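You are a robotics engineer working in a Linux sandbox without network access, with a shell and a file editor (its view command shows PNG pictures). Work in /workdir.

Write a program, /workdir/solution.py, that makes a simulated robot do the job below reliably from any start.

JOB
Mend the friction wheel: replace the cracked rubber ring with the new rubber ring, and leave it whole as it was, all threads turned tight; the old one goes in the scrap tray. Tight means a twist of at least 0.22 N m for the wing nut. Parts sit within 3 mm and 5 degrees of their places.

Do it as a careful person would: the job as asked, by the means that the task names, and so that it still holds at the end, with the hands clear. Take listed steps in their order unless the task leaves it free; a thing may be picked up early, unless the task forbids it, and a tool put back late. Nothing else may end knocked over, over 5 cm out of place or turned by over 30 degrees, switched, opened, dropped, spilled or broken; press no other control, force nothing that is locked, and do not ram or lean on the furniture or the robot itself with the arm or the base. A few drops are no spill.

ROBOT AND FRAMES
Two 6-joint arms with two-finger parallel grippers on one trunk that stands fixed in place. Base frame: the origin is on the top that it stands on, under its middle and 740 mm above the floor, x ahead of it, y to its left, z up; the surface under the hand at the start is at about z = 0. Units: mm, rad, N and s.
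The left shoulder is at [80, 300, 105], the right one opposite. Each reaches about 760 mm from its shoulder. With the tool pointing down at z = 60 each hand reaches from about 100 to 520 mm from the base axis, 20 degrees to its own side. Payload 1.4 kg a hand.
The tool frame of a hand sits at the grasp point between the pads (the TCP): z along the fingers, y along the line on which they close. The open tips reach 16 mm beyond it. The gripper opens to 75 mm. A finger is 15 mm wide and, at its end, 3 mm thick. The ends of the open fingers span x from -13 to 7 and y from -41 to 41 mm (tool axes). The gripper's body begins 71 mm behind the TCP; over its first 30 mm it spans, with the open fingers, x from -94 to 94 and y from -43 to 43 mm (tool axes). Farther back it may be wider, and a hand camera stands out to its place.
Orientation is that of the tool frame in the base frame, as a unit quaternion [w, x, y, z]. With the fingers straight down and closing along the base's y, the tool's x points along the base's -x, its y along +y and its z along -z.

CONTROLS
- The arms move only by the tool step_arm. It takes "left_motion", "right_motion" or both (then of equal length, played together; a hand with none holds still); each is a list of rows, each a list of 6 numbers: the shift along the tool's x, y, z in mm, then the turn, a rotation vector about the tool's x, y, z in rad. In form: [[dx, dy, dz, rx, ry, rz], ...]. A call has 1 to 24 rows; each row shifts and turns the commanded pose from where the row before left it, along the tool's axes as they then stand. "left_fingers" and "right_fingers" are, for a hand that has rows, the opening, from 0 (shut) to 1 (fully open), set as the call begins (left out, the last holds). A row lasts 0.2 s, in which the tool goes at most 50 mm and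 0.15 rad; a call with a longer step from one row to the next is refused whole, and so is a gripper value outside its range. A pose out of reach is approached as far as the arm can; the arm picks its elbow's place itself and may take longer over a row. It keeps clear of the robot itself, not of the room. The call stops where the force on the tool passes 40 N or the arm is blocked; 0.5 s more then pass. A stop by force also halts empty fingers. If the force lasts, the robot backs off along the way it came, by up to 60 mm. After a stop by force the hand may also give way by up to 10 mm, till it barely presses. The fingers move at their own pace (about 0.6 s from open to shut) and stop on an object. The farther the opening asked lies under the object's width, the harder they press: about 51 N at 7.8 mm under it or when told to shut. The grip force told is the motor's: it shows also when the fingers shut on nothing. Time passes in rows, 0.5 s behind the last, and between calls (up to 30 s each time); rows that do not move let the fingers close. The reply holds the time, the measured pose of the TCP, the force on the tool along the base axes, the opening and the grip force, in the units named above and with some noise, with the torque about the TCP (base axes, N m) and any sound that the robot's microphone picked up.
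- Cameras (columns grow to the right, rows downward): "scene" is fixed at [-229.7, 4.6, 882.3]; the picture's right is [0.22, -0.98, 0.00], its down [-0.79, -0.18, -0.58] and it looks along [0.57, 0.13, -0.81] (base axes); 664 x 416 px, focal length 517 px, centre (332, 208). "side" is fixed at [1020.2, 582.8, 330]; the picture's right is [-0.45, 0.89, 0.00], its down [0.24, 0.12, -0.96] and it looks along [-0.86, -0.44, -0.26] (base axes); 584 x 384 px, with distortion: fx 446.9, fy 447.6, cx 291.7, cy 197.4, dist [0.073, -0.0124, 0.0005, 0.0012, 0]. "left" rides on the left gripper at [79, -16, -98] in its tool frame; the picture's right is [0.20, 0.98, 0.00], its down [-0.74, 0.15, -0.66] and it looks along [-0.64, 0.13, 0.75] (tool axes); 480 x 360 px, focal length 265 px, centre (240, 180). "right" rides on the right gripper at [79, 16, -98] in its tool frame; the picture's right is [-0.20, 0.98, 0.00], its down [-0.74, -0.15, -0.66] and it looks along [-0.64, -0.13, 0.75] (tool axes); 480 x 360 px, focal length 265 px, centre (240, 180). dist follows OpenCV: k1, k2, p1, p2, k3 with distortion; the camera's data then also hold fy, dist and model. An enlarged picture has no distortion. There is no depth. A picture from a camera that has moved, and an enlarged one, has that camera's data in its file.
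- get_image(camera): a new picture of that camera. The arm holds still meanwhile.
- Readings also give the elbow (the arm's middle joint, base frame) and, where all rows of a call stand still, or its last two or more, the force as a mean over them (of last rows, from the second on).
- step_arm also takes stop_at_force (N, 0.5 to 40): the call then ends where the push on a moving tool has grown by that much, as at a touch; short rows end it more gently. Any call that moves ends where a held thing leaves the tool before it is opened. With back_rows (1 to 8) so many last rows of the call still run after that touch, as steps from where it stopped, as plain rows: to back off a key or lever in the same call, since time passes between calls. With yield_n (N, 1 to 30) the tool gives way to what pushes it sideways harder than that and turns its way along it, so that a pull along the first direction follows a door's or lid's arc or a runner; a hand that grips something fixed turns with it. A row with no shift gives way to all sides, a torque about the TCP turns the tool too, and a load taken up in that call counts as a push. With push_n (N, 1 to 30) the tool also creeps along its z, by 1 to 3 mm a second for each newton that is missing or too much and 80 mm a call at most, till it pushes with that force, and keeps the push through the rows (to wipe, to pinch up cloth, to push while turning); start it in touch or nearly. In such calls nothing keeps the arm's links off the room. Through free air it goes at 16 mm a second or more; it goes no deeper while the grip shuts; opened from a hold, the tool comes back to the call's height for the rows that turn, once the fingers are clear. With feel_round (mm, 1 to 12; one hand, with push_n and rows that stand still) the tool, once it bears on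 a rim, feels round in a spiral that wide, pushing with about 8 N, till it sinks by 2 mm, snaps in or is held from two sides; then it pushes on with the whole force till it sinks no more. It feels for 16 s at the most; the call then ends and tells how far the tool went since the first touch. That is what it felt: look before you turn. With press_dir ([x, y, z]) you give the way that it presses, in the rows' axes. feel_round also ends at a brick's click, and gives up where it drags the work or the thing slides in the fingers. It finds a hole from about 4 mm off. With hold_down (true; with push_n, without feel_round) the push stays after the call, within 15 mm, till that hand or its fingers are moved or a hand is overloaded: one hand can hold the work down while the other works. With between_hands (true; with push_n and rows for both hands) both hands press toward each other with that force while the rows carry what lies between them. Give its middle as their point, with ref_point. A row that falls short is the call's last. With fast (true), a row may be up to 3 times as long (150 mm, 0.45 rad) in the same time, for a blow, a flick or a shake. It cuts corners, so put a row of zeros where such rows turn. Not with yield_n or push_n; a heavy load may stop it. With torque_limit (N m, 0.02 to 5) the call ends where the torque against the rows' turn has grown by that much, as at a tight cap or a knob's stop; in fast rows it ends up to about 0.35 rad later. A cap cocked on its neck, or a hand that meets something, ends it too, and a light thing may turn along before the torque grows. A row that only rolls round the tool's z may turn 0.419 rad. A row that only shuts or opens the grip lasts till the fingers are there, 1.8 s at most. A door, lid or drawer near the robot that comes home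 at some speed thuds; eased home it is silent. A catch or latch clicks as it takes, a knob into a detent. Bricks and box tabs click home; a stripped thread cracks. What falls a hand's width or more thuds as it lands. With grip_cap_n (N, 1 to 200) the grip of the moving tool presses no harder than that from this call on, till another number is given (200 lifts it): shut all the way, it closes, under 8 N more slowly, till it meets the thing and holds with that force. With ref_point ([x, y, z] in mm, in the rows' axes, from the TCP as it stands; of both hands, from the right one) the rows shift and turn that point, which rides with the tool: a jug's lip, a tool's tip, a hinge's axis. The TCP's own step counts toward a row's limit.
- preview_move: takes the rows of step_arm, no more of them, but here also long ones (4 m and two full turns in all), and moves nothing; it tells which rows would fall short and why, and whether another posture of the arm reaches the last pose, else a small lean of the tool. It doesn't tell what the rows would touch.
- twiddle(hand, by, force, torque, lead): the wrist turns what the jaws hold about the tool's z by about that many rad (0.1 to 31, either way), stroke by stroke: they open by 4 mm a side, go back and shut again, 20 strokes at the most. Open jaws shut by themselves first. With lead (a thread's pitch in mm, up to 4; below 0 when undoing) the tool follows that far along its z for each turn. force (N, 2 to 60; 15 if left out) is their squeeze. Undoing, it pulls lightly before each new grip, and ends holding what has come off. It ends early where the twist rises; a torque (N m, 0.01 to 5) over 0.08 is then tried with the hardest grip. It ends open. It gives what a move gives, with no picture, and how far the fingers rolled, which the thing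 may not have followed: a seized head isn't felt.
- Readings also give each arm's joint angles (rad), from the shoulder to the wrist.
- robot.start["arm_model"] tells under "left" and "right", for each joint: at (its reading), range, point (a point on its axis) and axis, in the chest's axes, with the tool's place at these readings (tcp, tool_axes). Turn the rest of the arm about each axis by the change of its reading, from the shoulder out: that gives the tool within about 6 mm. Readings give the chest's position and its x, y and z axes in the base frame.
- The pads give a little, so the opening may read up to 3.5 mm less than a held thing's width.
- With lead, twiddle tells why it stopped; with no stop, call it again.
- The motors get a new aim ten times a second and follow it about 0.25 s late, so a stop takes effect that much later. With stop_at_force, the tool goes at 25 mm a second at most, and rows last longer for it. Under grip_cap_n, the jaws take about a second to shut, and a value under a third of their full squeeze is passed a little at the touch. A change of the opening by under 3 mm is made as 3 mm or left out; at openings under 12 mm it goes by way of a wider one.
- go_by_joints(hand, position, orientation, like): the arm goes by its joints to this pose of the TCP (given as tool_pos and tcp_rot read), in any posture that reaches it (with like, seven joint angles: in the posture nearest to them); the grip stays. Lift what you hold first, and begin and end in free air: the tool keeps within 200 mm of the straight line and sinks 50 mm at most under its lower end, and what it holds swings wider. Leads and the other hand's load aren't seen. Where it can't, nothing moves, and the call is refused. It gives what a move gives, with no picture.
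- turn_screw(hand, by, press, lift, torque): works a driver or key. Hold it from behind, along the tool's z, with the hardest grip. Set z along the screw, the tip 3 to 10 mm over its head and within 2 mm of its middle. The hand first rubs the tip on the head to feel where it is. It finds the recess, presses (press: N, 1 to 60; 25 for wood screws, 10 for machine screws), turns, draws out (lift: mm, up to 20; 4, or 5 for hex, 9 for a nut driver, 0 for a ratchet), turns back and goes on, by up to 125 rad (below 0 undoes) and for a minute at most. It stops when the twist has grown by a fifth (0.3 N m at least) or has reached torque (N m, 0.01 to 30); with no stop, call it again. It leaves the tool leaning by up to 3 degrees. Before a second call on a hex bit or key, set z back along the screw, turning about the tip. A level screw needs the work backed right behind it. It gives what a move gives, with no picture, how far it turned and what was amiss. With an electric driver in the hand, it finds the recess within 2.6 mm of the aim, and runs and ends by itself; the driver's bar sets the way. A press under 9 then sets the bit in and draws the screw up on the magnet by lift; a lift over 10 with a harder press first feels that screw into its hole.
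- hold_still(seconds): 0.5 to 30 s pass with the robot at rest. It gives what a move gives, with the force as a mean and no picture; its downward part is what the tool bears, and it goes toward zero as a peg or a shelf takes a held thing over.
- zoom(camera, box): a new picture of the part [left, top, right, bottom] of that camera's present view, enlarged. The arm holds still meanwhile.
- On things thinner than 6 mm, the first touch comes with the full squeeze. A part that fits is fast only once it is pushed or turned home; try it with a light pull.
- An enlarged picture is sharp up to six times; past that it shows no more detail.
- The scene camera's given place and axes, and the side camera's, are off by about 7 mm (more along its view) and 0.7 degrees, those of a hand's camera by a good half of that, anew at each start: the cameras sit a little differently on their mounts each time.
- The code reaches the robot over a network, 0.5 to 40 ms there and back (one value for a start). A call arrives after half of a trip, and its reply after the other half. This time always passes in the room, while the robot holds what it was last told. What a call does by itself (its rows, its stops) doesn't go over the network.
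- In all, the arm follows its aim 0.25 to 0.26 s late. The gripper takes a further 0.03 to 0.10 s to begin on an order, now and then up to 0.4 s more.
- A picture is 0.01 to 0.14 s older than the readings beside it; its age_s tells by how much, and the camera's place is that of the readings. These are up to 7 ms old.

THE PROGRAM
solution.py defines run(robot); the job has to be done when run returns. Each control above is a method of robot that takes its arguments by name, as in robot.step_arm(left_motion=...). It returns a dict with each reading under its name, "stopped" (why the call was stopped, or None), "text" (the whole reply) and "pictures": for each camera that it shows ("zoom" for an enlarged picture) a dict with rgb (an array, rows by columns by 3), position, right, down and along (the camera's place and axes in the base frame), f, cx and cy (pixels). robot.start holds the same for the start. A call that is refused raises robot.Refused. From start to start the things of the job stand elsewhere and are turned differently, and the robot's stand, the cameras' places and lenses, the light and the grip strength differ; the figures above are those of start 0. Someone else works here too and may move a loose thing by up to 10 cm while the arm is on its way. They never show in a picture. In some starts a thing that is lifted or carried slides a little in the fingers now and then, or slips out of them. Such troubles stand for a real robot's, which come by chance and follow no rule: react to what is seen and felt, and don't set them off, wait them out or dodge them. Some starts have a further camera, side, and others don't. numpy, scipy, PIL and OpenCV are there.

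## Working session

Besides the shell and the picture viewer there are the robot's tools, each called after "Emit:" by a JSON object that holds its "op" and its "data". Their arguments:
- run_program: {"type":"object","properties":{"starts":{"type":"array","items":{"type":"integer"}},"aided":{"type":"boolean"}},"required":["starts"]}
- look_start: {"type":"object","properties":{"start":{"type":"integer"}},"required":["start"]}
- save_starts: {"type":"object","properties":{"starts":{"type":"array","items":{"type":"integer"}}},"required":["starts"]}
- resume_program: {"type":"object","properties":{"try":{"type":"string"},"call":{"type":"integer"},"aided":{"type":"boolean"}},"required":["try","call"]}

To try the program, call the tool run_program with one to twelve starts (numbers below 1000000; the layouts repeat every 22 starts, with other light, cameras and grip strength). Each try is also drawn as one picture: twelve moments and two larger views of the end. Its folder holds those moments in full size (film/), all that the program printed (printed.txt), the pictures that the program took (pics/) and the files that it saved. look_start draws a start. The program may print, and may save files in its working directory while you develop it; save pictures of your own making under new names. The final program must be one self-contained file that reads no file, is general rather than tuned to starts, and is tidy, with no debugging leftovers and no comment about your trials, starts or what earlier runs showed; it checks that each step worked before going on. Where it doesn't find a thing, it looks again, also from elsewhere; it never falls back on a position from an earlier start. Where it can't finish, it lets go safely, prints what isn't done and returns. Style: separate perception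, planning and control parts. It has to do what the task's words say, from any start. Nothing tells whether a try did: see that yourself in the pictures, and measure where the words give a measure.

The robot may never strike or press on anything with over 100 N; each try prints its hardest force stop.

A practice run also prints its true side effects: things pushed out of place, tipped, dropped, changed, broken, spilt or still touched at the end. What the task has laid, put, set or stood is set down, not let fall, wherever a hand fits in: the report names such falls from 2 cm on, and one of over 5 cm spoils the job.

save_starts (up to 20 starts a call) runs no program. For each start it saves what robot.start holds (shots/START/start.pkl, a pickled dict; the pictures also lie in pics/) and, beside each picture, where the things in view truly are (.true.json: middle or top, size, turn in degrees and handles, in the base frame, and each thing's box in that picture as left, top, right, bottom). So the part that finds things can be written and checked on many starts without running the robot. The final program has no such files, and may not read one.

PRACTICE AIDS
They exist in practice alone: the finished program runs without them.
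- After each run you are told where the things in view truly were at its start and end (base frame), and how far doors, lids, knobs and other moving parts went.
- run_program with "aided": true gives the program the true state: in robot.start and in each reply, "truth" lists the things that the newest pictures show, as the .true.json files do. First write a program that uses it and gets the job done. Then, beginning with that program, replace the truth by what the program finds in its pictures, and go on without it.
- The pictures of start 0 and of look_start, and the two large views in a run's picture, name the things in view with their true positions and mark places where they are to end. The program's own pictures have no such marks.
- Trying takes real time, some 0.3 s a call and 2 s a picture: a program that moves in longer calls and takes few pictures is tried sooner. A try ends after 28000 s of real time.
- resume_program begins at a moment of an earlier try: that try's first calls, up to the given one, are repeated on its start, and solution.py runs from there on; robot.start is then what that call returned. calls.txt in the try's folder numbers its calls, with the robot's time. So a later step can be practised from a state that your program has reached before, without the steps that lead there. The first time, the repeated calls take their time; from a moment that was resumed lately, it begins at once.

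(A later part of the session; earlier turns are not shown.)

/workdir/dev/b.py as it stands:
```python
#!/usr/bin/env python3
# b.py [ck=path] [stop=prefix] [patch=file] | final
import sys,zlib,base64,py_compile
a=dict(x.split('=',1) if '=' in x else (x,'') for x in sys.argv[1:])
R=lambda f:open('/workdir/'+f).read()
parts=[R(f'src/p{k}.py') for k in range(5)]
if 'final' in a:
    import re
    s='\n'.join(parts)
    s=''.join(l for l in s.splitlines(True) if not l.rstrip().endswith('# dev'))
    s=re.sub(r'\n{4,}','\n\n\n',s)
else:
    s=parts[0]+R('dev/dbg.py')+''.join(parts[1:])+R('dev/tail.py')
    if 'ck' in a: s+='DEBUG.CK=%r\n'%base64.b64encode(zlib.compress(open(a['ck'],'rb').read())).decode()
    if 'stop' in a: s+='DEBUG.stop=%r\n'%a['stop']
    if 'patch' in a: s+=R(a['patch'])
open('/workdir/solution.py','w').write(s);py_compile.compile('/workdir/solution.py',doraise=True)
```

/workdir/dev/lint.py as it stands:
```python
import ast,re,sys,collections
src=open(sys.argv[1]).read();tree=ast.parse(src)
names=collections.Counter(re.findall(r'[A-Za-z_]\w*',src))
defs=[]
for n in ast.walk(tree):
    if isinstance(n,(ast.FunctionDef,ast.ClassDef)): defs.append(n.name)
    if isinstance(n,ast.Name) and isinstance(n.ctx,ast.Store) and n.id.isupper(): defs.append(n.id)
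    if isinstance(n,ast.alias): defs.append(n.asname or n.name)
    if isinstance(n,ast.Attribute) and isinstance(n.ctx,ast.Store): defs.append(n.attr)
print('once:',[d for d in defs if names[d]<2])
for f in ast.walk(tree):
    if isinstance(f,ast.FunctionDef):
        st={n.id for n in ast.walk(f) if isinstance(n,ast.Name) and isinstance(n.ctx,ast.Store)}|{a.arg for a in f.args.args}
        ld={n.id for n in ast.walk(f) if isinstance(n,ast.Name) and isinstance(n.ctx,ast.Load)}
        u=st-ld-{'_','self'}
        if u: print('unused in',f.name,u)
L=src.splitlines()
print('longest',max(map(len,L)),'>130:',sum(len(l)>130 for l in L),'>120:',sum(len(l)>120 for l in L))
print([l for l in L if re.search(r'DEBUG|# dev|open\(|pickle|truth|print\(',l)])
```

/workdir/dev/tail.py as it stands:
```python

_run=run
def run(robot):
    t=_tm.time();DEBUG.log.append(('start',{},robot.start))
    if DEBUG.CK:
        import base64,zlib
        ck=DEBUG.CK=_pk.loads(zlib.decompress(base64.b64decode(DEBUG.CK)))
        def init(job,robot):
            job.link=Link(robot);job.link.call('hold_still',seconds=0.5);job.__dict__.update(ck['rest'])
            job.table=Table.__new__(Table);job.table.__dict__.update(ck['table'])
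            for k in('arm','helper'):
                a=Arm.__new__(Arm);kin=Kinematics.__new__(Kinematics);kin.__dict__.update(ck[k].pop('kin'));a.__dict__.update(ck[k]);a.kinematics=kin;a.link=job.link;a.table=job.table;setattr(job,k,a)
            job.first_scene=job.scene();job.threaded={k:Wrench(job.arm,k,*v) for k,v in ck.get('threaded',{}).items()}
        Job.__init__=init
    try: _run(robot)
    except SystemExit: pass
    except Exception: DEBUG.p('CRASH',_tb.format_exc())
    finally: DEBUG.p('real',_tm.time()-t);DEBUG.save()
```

```bash
cd /workdir && grep -v "~" runs/044_start73/out.txt | cut -c1-150; python dev/b.py final && python dev/lint.py solution.py && grep -c DEBUG solution.py; wc -l solution.py; cp -r src src_044; cp solution.py solution_044_final.py; sed -n 30,140p solution.py
```

```text
[2 684s] ===== screw nut 2 back on (ck 6)
[5 689s] locate nut 2 None None
[8 694s] locate nut 2 None None
[12 698s] search nut 2 0.47 0.83 [240.7 110.4   0. ] yaw 125 tilt 0.0 []
[14 705s] close [241.4 110.7   2.6] yaw 126 tilt 0.0 None
[23 718s] refit [ 1.4  0.1 -1.5  0.  -0.7 -0. ]
[25 718s] stud [ 0.8 -0.3  0. ]
[26 718s] stud [ 0.5 -0.2  0. ]
[36 726s] nut gap -4.3  o 15.1 F [1.2 0.5 6.9] T 0.01 p [-1.1 -2.3 -4.7] h 110 None
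[39 733s] pull 0.7  o 15.1 F [-1.5  2.2 -5.1] T 0.01 p [ 0.5  1.6 -3.6] h -90 None
[77 839s] tight at 48.6  o 14.0 F [-2.9  0.4 -1.6] T 0.64 p [372.2 135.7  68. ] h 40 None
[78 840s] ===== screw nut 3 back on (ck 5)
[81 844s] locate nut 3 [272.3 146.2   2.7] yaw 93 tilt 0.0 None
[84 849s] close [274.  147.    2.8] yaw 93 tilt 0.0 None
[94 863s] refit [ 2.1  0.3 -3.9 -0.  -0.7 -0. ]
[96 864s] stud [-0.4 -0.3  0. ]
[98 865s] stud [-0.3 -0.3  0. ]
[106 871s] nut gap -4.6  o 14.2 F [ 2.7 -0.4  7.4] T 0.01 p [-0.8 -2.  -2.4] h 110 None
[109 878s] pull 0.3  o 14.0 F [-1.4  0.6 -6.6] T 0.01 p [ 0.2  2.1 -0.9] h -90 None
[147 987s] tight at 48.6  o 13.1 F [-6.1  1.1  0.6] T 0.73 p [446.8 154.5  71.9] h 39 None
[148 988s] ===== check that nut 1 is tight (ck 4)
[148 988s] real 340.3987247943878
once: ['run']
longest 120 >130: 0 >120: 0
['    def in_the_open(self, point):', '                if spot.score > 0.3 and self.table.in_the_open(spot.pose[:3, 3]):', '        print(f"Stopped, as {failure}. Not done: {\'; \'.join(name for name, _ in steps)}.")', '        print(f"The hands are not clear, as {failure}.")']
0
1990 solution.py
RING_R, RING_WALL_R, RING_H = 76.0, 68.0, 16.0
RING_SECTION = np.array([(60, 0.7), (60.7, 0), (70, 0), (73.2, 1.6), (75.2, 4.5), (76, 8),
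                         (75.2, 11.5), (73.2, 14.4), (70, 16), (60.7, 16), (60, 15.3)])
PLATE_SEAT = DISC_TOP + RING_H
PLATE_R, PLATE_H, PLATE_EDGE, HOLE_R = 68.0, 2.5, 1.5, 4.7
HUB_R, HUB_BORE, HUB_TOP = 12.45, 9.3, 20.6
NUT_SEAT = PLATE_SEAT + PLATE_H
NUT_R, NUT_FOOT_R, NUT_BORE, NUT_H, WING_R = 6.7, 7.7, 4.4, 10.0, 18.0
WING = np.array([(6.5, 10.2), (11.2, 18), (14.8, 20), (17.7, 18.4), (WING_R, 13), (13.2, 4.9), (7, 3)])
WING_CREST = np.array([(8.5, 12.5), (10, 15), (11.5, 17.5), (13.2, 18.5), (15, 19.5), (16.2, 18.5)])
TRAY_HALF, TRAY_FLOOR, TRAY_RIM = 100.0, 4.0, 30.0
TRAY_SECTION = np.array([(95, 0), (TRAY_HALF, TRAY_RIM)])
TIP, FULL_OPENING = 16.0, 75.0


# --------------------------------------------------------------------------------------
# Geometry
# --------------------------------------------------------------------------------------

def frame(rotation, position):
    pose = np.eye(4)
    pose[:3, :3], pose[:3, 3] = rotation, position
    return pose


def apply(pose, points):
    return np.asarray(points, float) @ pose[:3, :3].T + pose[:3, 3]


def invert(pose):
    return frame(pose[:3, :3].T, -pose[:3, :3].T @ pose[:3, 3])


def turn(vector):
    return cv2.Rodrigues(np.asarray(vector, float))[0]


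def from_step(step):
    return frame(turn(step[3:6]), step[:3])


def to_step(pose):
    return np.r_[pose[:3, 3], Rotation.from_matrix(pose[:3, :3]).as_rotvec()]


def shift(x=0.0, y=0.0, z=0.0):
    return frame(np.eye(3), [x, y, z])


def spin(angle):
    return frame(turn([0, 0, angle]), [0, 0, 0])


def flat(position, yaw=0.0):
    return frame(turn([0, 0, yaw]), position)


def at_height(point, height):
    return np.array([point[0], point[1], height], float)


def facing(pose, yaw):
    """This pose turned about its own z to a yaw."""
    return pose @ spin(yaw - yaw_of(pose))


def tool_down(position, heading, lean=0.0):
    """A tool that points down, its camera facing the heading and its fingers leaning that way."""
    return frame(turn([0, 0, heading]) @ turn([0, -lean, 0]) @ np.diag([-1.0, 1.0, -1.0]), position)


def yaw_of(pose):
    return np.arctan2(pose[1, 0], pose[0, 0])


def tilt_of(pose):
    return np.arccos(np.clip(pose[2, 2], -1, 1))


def heading_of(tool):
    return np.arctan2(-tool[0, 1], tool[1, 1])


def wrap(angle, period=2 * np.pi):
    return (angle + period / 2) % period - period / 2


def direction(angle):
    return np.stack([np.cos(angle), np.sin(angle), np.zeros_like(angle)], -1)


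def spokes(count):
    """So many level directions, evenly spread."""
    return direction(np.arange(count) * 2 * np.pi / count)


def apart(first, second):
    """The level distance between points."""
    return np.linalg.norm(np.asarray(first)[..., :2] - np.asarray(second)[..., :2], axis=-1)


def orthonormal(matrix):
    u, _, v = np.linalg.svd(matrix)
    return u @ v


# --------------------------------------------------------------------------------------
# Perception: pictures
# --------------------------------------------------------------------------------------

TABLE_COLOUR = np.array([0.82, 1.0, 1.17])
```

Emit:
{"op": "run_program", "data": {"starts": [161,162,163,164,165,166,167,168,169,170,171,172]}}

```text
start 161: the program ran to its end; ended at 1072 s after 581 calls; force stops 0; side effects: none; picture: runs/045_start161/film.png
truly, at the start (base frame, mm): new rubber ring middle [205.0, -6.0, 8.0], turned -135.0 degrees; clamp plate middle [403.0, 163.0, 56.0], turned -135.0 degrees; wing nut middle [371.0, 131.0, 59.0], turned -135.0 degrees; wing nut middle [447.0, 151.0, 59.0], turned -135.0 degrees; wing nut middle [391.0, 206.0, 59.0], turned -135.0 degrees; cracked rubber ring middle [403.0, 163.0, 38.0], turned -135.0 degrees; scrap top [531.0, 432.0, 4.0], turned -110.0 degrees; scrap tray middle [531.0, 432.0, 15.0], turned -110.0 degrees; leaflet middle [625.0, -74.0, 133.0], turned -133.0 degrees
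truly, at the end (base frame, mm): new rubber ring middle [403.0, 163.0, 38.0], turned -99.0 degrees; clamp plate middle [402.0, 162.0, 56.0], turned -135.0 degrees; wing nut middle [371.0, 131.0, 58.0], turned 22.0 degrees; wing nut middle [447.0, 151.0, 58.0], turned -134.0 degrees; wing nut middle [391.0, 206.0, 58.0], turned 68.0 degrees; cracked rubber ring middle [523.0, 432.0, 12.0], turned -67.0 degrees; scrap top [531.0, 432.0, 4.0], turned -110.0 degrees; scrap tray middle [531.0, 432.0, 15.0], turned -110.0 degrees

start 162: the program ran to its end; ended at 1050 s after 566 calls; force stops 0; side effects: none; picture: runs/045_start162/film.png
truly, at the start (base frame, mm): new rubber ring middle [261.0, 30.0, 8.0], turned -8.0 degrees; clamp plate middle [438.0, 198.0, 56.0], turned -135.0 degrees; wing nut middle [407.0, 166.0, 59.0], turned -135.0 degrees; wing nut middle [482.0, 186.0, 59.0], turned -135.0 degrees; wing nut middle [427.0, 241.0, 59.0], turned -135.0 degrees; cracked rubber ring middle [438.0, 198.0, 38.0], turned -135.0 degrees; scrap top [653.0, 319.0, 4.0], turned -118.0 degrees; scrap tray middle [653.0, 319.0, 15.0], turned -118.0 degrees; leaflet middle [606.0, -94.0, 133.0], turned -135.0 degrees
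truly, at the end (base frame, mm): new rubber ring middle [438.0, 199.0, 38.0], turned 35.0 degrees; clamp plate middle [439.0, 198.0, 56.0], turned -135.0 degrees; wing nut middle [407.0, 166.0, 58.0], turned -131.0 degrees; wing nut middle [482.0, 186.0, 58.0], turned -176.0 degrees; wing nut middle [427.0, 241.0, 58.0], turned -130.0 degrees; cracked rubber ring middle [650.0, 319.0, 12.0], turned -86.0 degrees; scrap top [653.0, 319.0, 4.0], turned -118.0 degrees; leaflet middle [606.0, -94.0, 133.0], turned -135.0 degrees

start 163: the program ran to its end; ended at 1052 s after 562 calls; force stops 0; side effects: none; picture: runs/045_start163/film.png
truly, at the start (base frame, mm): new rubber ring middle [281.0, 237.0, 8.0], turned 50.0 degrees; clamp plate middle [438.0, 198.0, 56.0], turned -135.0 degrees; wing nut middle [407.0, 166.0, 59.0], turned -135.0 degrees; wing nut middle [482.0, 186.0, 59.0], turned -135.0 degrees; wing nut middle [427.0, 241.0, 59.0], turned -135.0 degrees; cracked rubber ring middle [438.0, 198.0, 38.0], turned -135.0 degrees; scrap top [681.0, 305.0, 4.0], turned -134.0 degrees; scrap tray middle [681.0, 305.0, 15.0], turned -134.0 degrees; leaflet middle [557.0, -68.0, 133.0], turned -126.0 degrees
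truly, at the end (base frame, mm): new rubber ring middle [439.0, 198.0, 38.0], turned 32.0 degrees; clamp plate middle [439.0, 198.0, 56.0], turned -135.0 degrees; wing nut middle [407.0, 166.0, 58.0], turned -137.0 degrees; wing nut middle [482.0, 186.0, 58.0], turned -128.0 degrees; wing nut middle [427.0, 241.0, 58.0], turned -122.0 degrees; cracked rubber ring middle [677.0, 309.0, 12.0], turned -158.0 degrees; scrap top [681.0, 305.0, 4.0], turned -134.0 degrees; leaflet middle [557.0, -68.0, 133.0], turned -126.0 degrees

start 164: the program ran to its end; ended at 1063 s after 550 calls; force stops 0; side effects: none; picture: runs/045_start164/film.png
truly, at the start (base frame, mm): new rubber ring middle [247.0, -38.0, 8.0], turned -112.0 degrees; clamp plate middle [403.0, 233.0, 56.0], turned -135.0 degrees; wing nut middle [371.0, 202.0, 59.0], turned -135.0 degrees; wing nut middle [447.0, 222.0, 59.0], turned -135.0 degrees; wing nut middle [391.0, 277.0, 59.0], turned -135.0 degrees; cracked rubber ring middle [403.0, 233.0, 38.0], turned -135.0 degrees; scrap top [559.0, 503.0, 4.0], turned -108.0 degrees; scrap tray middle [559.0, 503.0, 15.0], turned -108.0 degrees; leaflet middle [656.0, 135.0, 133.0], turned -143.0 degrees
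truly, at the end (base frame, mm): new rubber ring middle [402.0, 234.0, 38.0], turned 32.0 degrees; clamp plate middle [404.0, 234.0, 56.0], turned -134.0 degrees; wing nut middle [371.0, 202.0, 58.0], turned 73.0 degrees; wing nut middle [447.0, 222.0, 58.0], turned 105.0 degrees; wing nut middle [391.0, 277.0, 58.0], turned -113.0 degrees; cracked rubber ring middle [553.0, 504.0, 12.0], turned -13.0 degrees; scrap top [559.0, 503.0, 4.0], turned -108.0 degrees; scrap tray middle [559.0, 503.0, 15.0], turned -108.0 degrees

start 165: the program ran to its end; ended at 1037 s after 575 calls; force stops 0; side effects: none; picture: runs/045_start165/film.png
truly, at the start (base frame, mm): new rubber ring middle [301.0, 294.0, 8.0], turned 139.0 degrees; clamp plate middle [332.0, 163.0, 56.0], turned -135.0 degrees; wing nut middle [301.0, 131.0, 59.0], turned -135.0 degrees; wing nut middle [376.0, 151.0, 59.0], turned -135.0 degrees; wing nut middle [321.0, 206.0, 59.0], turned -135.0 degrees; cracked rubber ring middle [332.0, 163.0, 38.0], turned -135.0 degrees; scrap top [572.0, 349.0, 4.0], turned -148.0 degrees; scrap tray middle [572.0, 349.0, 15.0], turned -148.0 degrees; leaflet middle [577.0, -24.0, 133.0], turned -141.0 degrees
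truly, at the end (base frame, mm): new rubber ring middle [333.0, 163.0, 38.0], turned 106.0 degrees; clamp plate middle [333.0, 163.0, 56.0], turned -135.0 degrees; wing nut middle [301.0, 131.0, 58.0], turned 25.0 degrees; wing nut middle [376.0, 151.0, 58.0], turned 40.0 degrees; wing nut middle [321.0, 206.0, 58.0], turned -139.0 degrees; cracked rubber ring middle [571.0, 353.0, 12.0], turned -162.0 degrees; scrap top [572.0, 349.0, 4.0], turned -148.0 degrees; scrap tray middle [572.0, 349.0, 15.0], turned -148.0 degrees

start 166: the program ran to its end; ended at 1041 s after 566 calls; force stops 0; side effects: none; picture: runs/045_start166/film.png
truly, at the start (base frame, mm): new rubber ring middle [205.0, 28.0, 8.0], turned -14.0 degrees; clamp plate middle [403.0, 233.0, 56.0], turned -135.0 degrees; wing nut middle [371.0, 202.0, 59.0], turned -135.0 degrees; wing nut middle [447.0, 222.0, 59.0], turned -135.0 degrees; wing nut middle [391.0, 277.0, 59.0], turned -135.0 degrees; cracked rubber ring middle [403.0, 233.0, 38.0], turned -135.0 degrees; scrap top [595.0, 374.0, 4.0], turned -107.0 degrees; scrap tray middle [595.0, 374.0, 15.0], turned -107.0 degrees; leaflet middle [679.0, 77.0, 133.0], turned -132.0 degrees
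truly, at the end (base frame, mm): new rubber ring middle [403.0, 234.0, 38.0], turned 20.0 degrees; clamp plate middle [404.0, 234.0, 56.0], turned -135.0 degrees; wing nut middle [371.0, 202.0, 58.0], turned -134.0 degrees; wing nut middle [447.0, 222.0, 58.0], turned -125.0 degrees; wing nut middle [391.0, 277.0, 58.0], turned 55.0 degrees; cracked rubber ring middle [589.0, 374.0, 12.0], turned -68.0 degrees; scrap top [595.0, 374.0, 4.0], turned -107.0 degrees; scrap tray middle [595.0, 374.0, 15.0], turned -107.0 degrees

start 167: the program ran to its end; ended at 1037 s after 570 calls; force stops 0; side effects: none; picture: runs/045_start167/film.png
truly, at the start (base frame, mm): new rubber ring middle [256.0, 250.0, 8.0], turned 76.0 degrees; clamp plate middle [368.0, 127.0, 56.0], turned -135.0 degrees; wing nut middle [336.0, 95.0, 59.0], turned -135.0 degrees; wing nut middle [411.0, 116.0, 59.0], turned -135.0 degrees; wing nut middle [356.0, 171.0, 59.0], turned -135.0 degrees; cracked rubber ring middle [368.0, 127.0, 38.0], turned -135.0 degrees; scrap top [514.0, 309.0, 4.0], turned -135.0 degrees; scrap tray middle [514.0, 309.0, 15.0], turned -135.0 degrees; leaflet middle [618.0, -14.0, 133.0], turned -116.0 degrees
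truly, at the end (base frame, mm): new rubber ring middle [370.0, 127.0, 38.0], turned 57.0 degrees; clamp plate middle [368.0, 127.0, 56.0], turned -135.0 degrees; wing nut middle [336.0, 95.0, 58.0], turned 28.0 degrees; wing nut middle [411.0, 116.0, 58.0], turned 44.0 degrees; wing nut middle [356.0, 171.0, 58.0], turned 37.0 degrees; cracked rubber ring middle [512.0, 310.0, 12.0], turned -94.0 degrees; scrap top [514.0, 309.0, 4.0], turned -135.0 degrees; scrap tray middle [514.0, 309.0, 15.0], turned -135.0 degrees

start 168: the program ran to its end; ended at 533 s after 273 calls; force stops 0; side effects: none; picture: runs/045_start168/film.png
truly, at the start (base frame, mm): new rubber ring middle [207.0, -81.0, 8.0], turned 91.0 degrees; clamp plate middle [332.0, 92.0, 56.0], turned -135.0 degrees; wing nut middle [301.0, 60.0, 59.0], turned -135.0 degrees; wing nut middle [376.0, 80.0, 59.0], turned -135.0 degrees; wing nut middle [321.0, 135.0, 59.0], turned -135.0 degrees; cracked rubber ring middle [332.0, 92.0, 38.0], turned -135.0 degrees; scrap top [599.0, 260.0, 4.0], turned -146.0 degrees; scrap tray middle [599.0, 260.0, 15.0], turned -146.0 degrees; leaflet middle [619.0, -71.0, 133.0], turned -137.0 degrees
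truly, at the end (base frame, mm): new rubber ring middle [141.0, -124.0, 8.0], turned 92.0 degrees; clamp plate middle [310.0, 273.0, 10.0], turned -105.0 degrees; wing nut middle [206.0, 58.0, 10.0], turned -82.0 degrees; wing nut middle [413.0, 202.0, 10.0], turned -39.0 degrees; wing nut middle [226.0, 174.0, 10.0], turned -132.0 degrees; cracked rubber ring middle [595.0, 268.0, 12.0], turned -161.0 degrees; scrap top [599.0, 260.0, 4.0], turned -146.0 degrees; scrap tray middle [599.0, 260.0, 15.0], turned -146.0 degrees
Stopped, as the arm was held up: out of reach. Not done: seat the new ring; put the clamp plate back; screw nut 1 back on; screw nut 2 back on; screw nut 3 back on; check that nut 1 is tight; check that nut 2 is tight; check that nut 3 is tight; check the mended wheel.

start 169: the program ran to its end; ended at 1076 s after 569 calls; force stops 0; side effects: none; picture: runs/045_start169/film.png
truly, at the start (base frame, mm): new rubber ring middle [208.0, 21.0, 8.0], turned 40.0 degrees; clamp plate middle [368.0, 127.0, 56.0], turned -135.0 degrees; wing nut middle [336.0, 95.0, 59.0], turned -135.0 degrees; wing nut middle [411.0, 116.0, 59.0], turned -135.0 degrees; wing nut middle [356.0, 171.0, 59.0], turned -135.0 degrees; cracked rubber ring middle [368.0, 127.0, 38.0], turned -135.0 degrees; scrap top [565.0, 226.0, 4.0], turned -141.0 degrees; scrap tray middle [565.0, 226.0, 15.0], turned -141.0 degrees; leaflet middle [652.0, -32.0, 133.0], turned -131.0 degrees
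truly, at the end (base frame, mm): new rubber ring middle [369.0, 127.0, 38.0], turned 63.0 degrees; clamp plate middle [368.0, 127.0, 56.0], turned -135.0 degrees; wing nut middle [336.0, 95.0, 58.0], turned -89.0 degrees; wing nut middle [411.0, 116.0, 58.0], turned -109.0 degrees; wing nut middle [356.0, 171.0, 58.0], turned -135.0 degrees; cracked rubber ring middle [558.0, 230.0, 12.0], turned -92.0 degrees; scrap top [565.0, 226.0, 4.0], turned -141.0 degrees; scrap tray middle [565.0, 226.0, 15.0], turned -141.0 degrees

start 170: the program ran to its end; ended at 1051 s after 573 calls; force stops 0; side effects: none; picture: runs/045_start170/film.png
truly, at the start (base frame, mm): new rubber ring middle [207.0, 28.0, 8.0], turned -159.0 degrees; clamp plate middle [438.0, 198.0, 56.0], turned -135.0 degrees; wing nut middle [407.0, 166.0, 59.0], turned -135.0 degrees; wing nut middle [482.0, 186.0, 59.0], turned -135.0 degrees; wing nut middle [427.0, 241.0, 59.0], turned -135.0 degrees; cracked rubber ring middle [438.0, 198.0, 38.0], turned -135.0 degrees; scrap top [591.0, 418.0, 4.0], turned -124.0 degrees; scrap tray middle [591.0, 418.0, 15.0], turned -124.0 degrees; leaflet middle [658.0, 8.0, 133.0], turned -130.0 degrees
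truly, at the end (base frame, mm): new rubber ring middle [439.0, 197.0, 38.0], turned -130.0 degrees; clamp plate middle [439.0, 198.0, 56.0], turned -135.0 degrees; wing nut middle [407.0, 166.0, 58.0], turned -133.0 degrees; wing nut middle [482.0, 186.0, 58.0], turned -123.0 degrees; wing nut middle [427.0, 241.0, 58.0], turned 174.0 degrees; cracked rubber ring middle [587.0, 419.0, 12.0], turned -79.0 degrees; scrap top [591.0, 418.0, 4.0], turned -124.0 degrees; scrap tray middle [591.0, 418.0, 15.0], turned -124.0 degrees

start 171: the program ran to its end; ended at 1056 s after 567 calls; force stops 0; side effects: none; picture: runs/045_start171/film.png
truly, at the start (base frame, mm): new rubber ring middle [255.0, -23.0, 8.0], turned -18.0 degrees; clamp plate middle [403.0, 163.0, 56.0], turned -135.0 degrees; wing nut middle [371.0, 131.0, 59.0], turned -135.0 degrees; wing nut middle [447.0, 151.0, 59.0], turned -135.0 degrees; wing nut middle [391.0, 206.0, 59.0], turned -135.0 degrees; cracked rubber ring middle [403.0, 163.0, 38.0], turned -135.0 degrees; scrap top [534.0, 366.0, 4.0], turned -122.0 degrees; scrap tray middle [534.0, 366.0, 15.0], turned -122.0 degrees; leaflet middle [679.0, -44.0, 133.0], turned -133.0 degrees
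truly, at the end (base frame, mm): new rubber ring middle [404.0, 162.0, 38.0], turned 0.0 degrees; clamp plate middle [403.0, 163.0, 56.0], turned -135.0 degrees; wing nut middle [371.0, 131.0, 58.0], turned 37.0 degrees; wing nut middle [447.0, 151.0, 58.0], turned -133.0 degrees; wing nut middle [391.0, 206.0, 58.0], turned 120.0 degrees; cracked rubber ring middle [525.0, 366.0, 12.0], turned -135.0 degrees; scrap top [534.0, 366.0, 4.0], turned -122.0 degrees; scrap tray middle [534.0, 366.0, 15.0], turned -122.0 degrees

start 172: the program ran to its end; ended at 1068 s after 581 calls; force stops 0; side effects: none; picture: runs/045_start172/film.png
truly, at the start (base frame, mm): new rubber ring middle [149.0, -97.0, 8.0], turned 80.0 degrees; clamp plate middle [368.0, 127.0, 56.0], turned -135.0 degrees; wing nut middle [336.0, 95.0, 59.0], turned -135.0 degrees; wing nut middle [411.0, 116.0, 59.0], turned -135.0 degrees; wing nut middle [356.0, 171.0, 59.0], turned -135.0 degrees; cracked rubber ring middle [368.0, 127.0, 38.0], turned -135.0 degrees; scrap top [583.0, 258.0, 4.0], turned -112.0 degrees; scrap tray middle [583.0, 258.0, 15.0], turned -112.0 degrees; leaflet middle [585.0, -110.0, 133.0], turned -135.0 degrees
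truly, at the end (base frame, mm): new rubber ring middle [369.0, 127.0, 38.0], turned 121.0 degrees; clamp plate middle [369.0, 127.0, 56.0], turned -135.0 degrees; wing nut middle [336.0, 95.0, 58.0], turned 22.0 degrees; wing nut middle [411.0, 116.0, 58.0], turned 39.0 degrees; wing nut middle [356.0, 171.0, 58.0], turned -90.0 degrees; cracked rubber ring middle [581.0, 260.0, 12.0], turned -67.0 degrees; scrap top [583.0, 258.0, 4.0], turned -112.0 degrees; leaflet middle [585.0, -110.0, 133.0], turned -135.0 degrees; scrap tray middle [583.0, 258.0, 15.0], turned -112.0 degrees
```

```bash
cd /workdir && ls && ls runs | tail -30 && ls runs/045* | head -40
```

```text
__pycache__
cases
dev
pics
runs
shots
solution.py
solution_020_final.py
solution_044_final.py
src
src_018
src_020
src_023
src_030
src_032
src_037
src_038
src_039
src_040
src_041
src_042
src_044
start0
041_start146
041_start147
041_start148
041_start149
041_start150
043_start146
043_start151
043_start152
043_start153
043_start154
043_start155
043_start156
043_start157
043_start158
043_start159
043_start160
043_start73
044_start73
045_start161
045_start162
045_start163
045_start164
045_start165
045_start166
045_start167
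045_start168
045_start169
045_start170
045_start171
045_start172
runs/045_start161:
calls.txt
film
film.png
pics
printed.txt
solution.py

runs/045_start162:
calls.txt
film
film.png
pics
printed.txt
solution.py

runs/045_start163:
calls.txt
film
film.png
pics
printed.txt
solution.py

runs/045_start164:
calls.txt
film
film.png
pics
printed.txt
solution.py

runs/045_start165:
calls.txt
film
film.png
pics
printed.txt
solution.py
```

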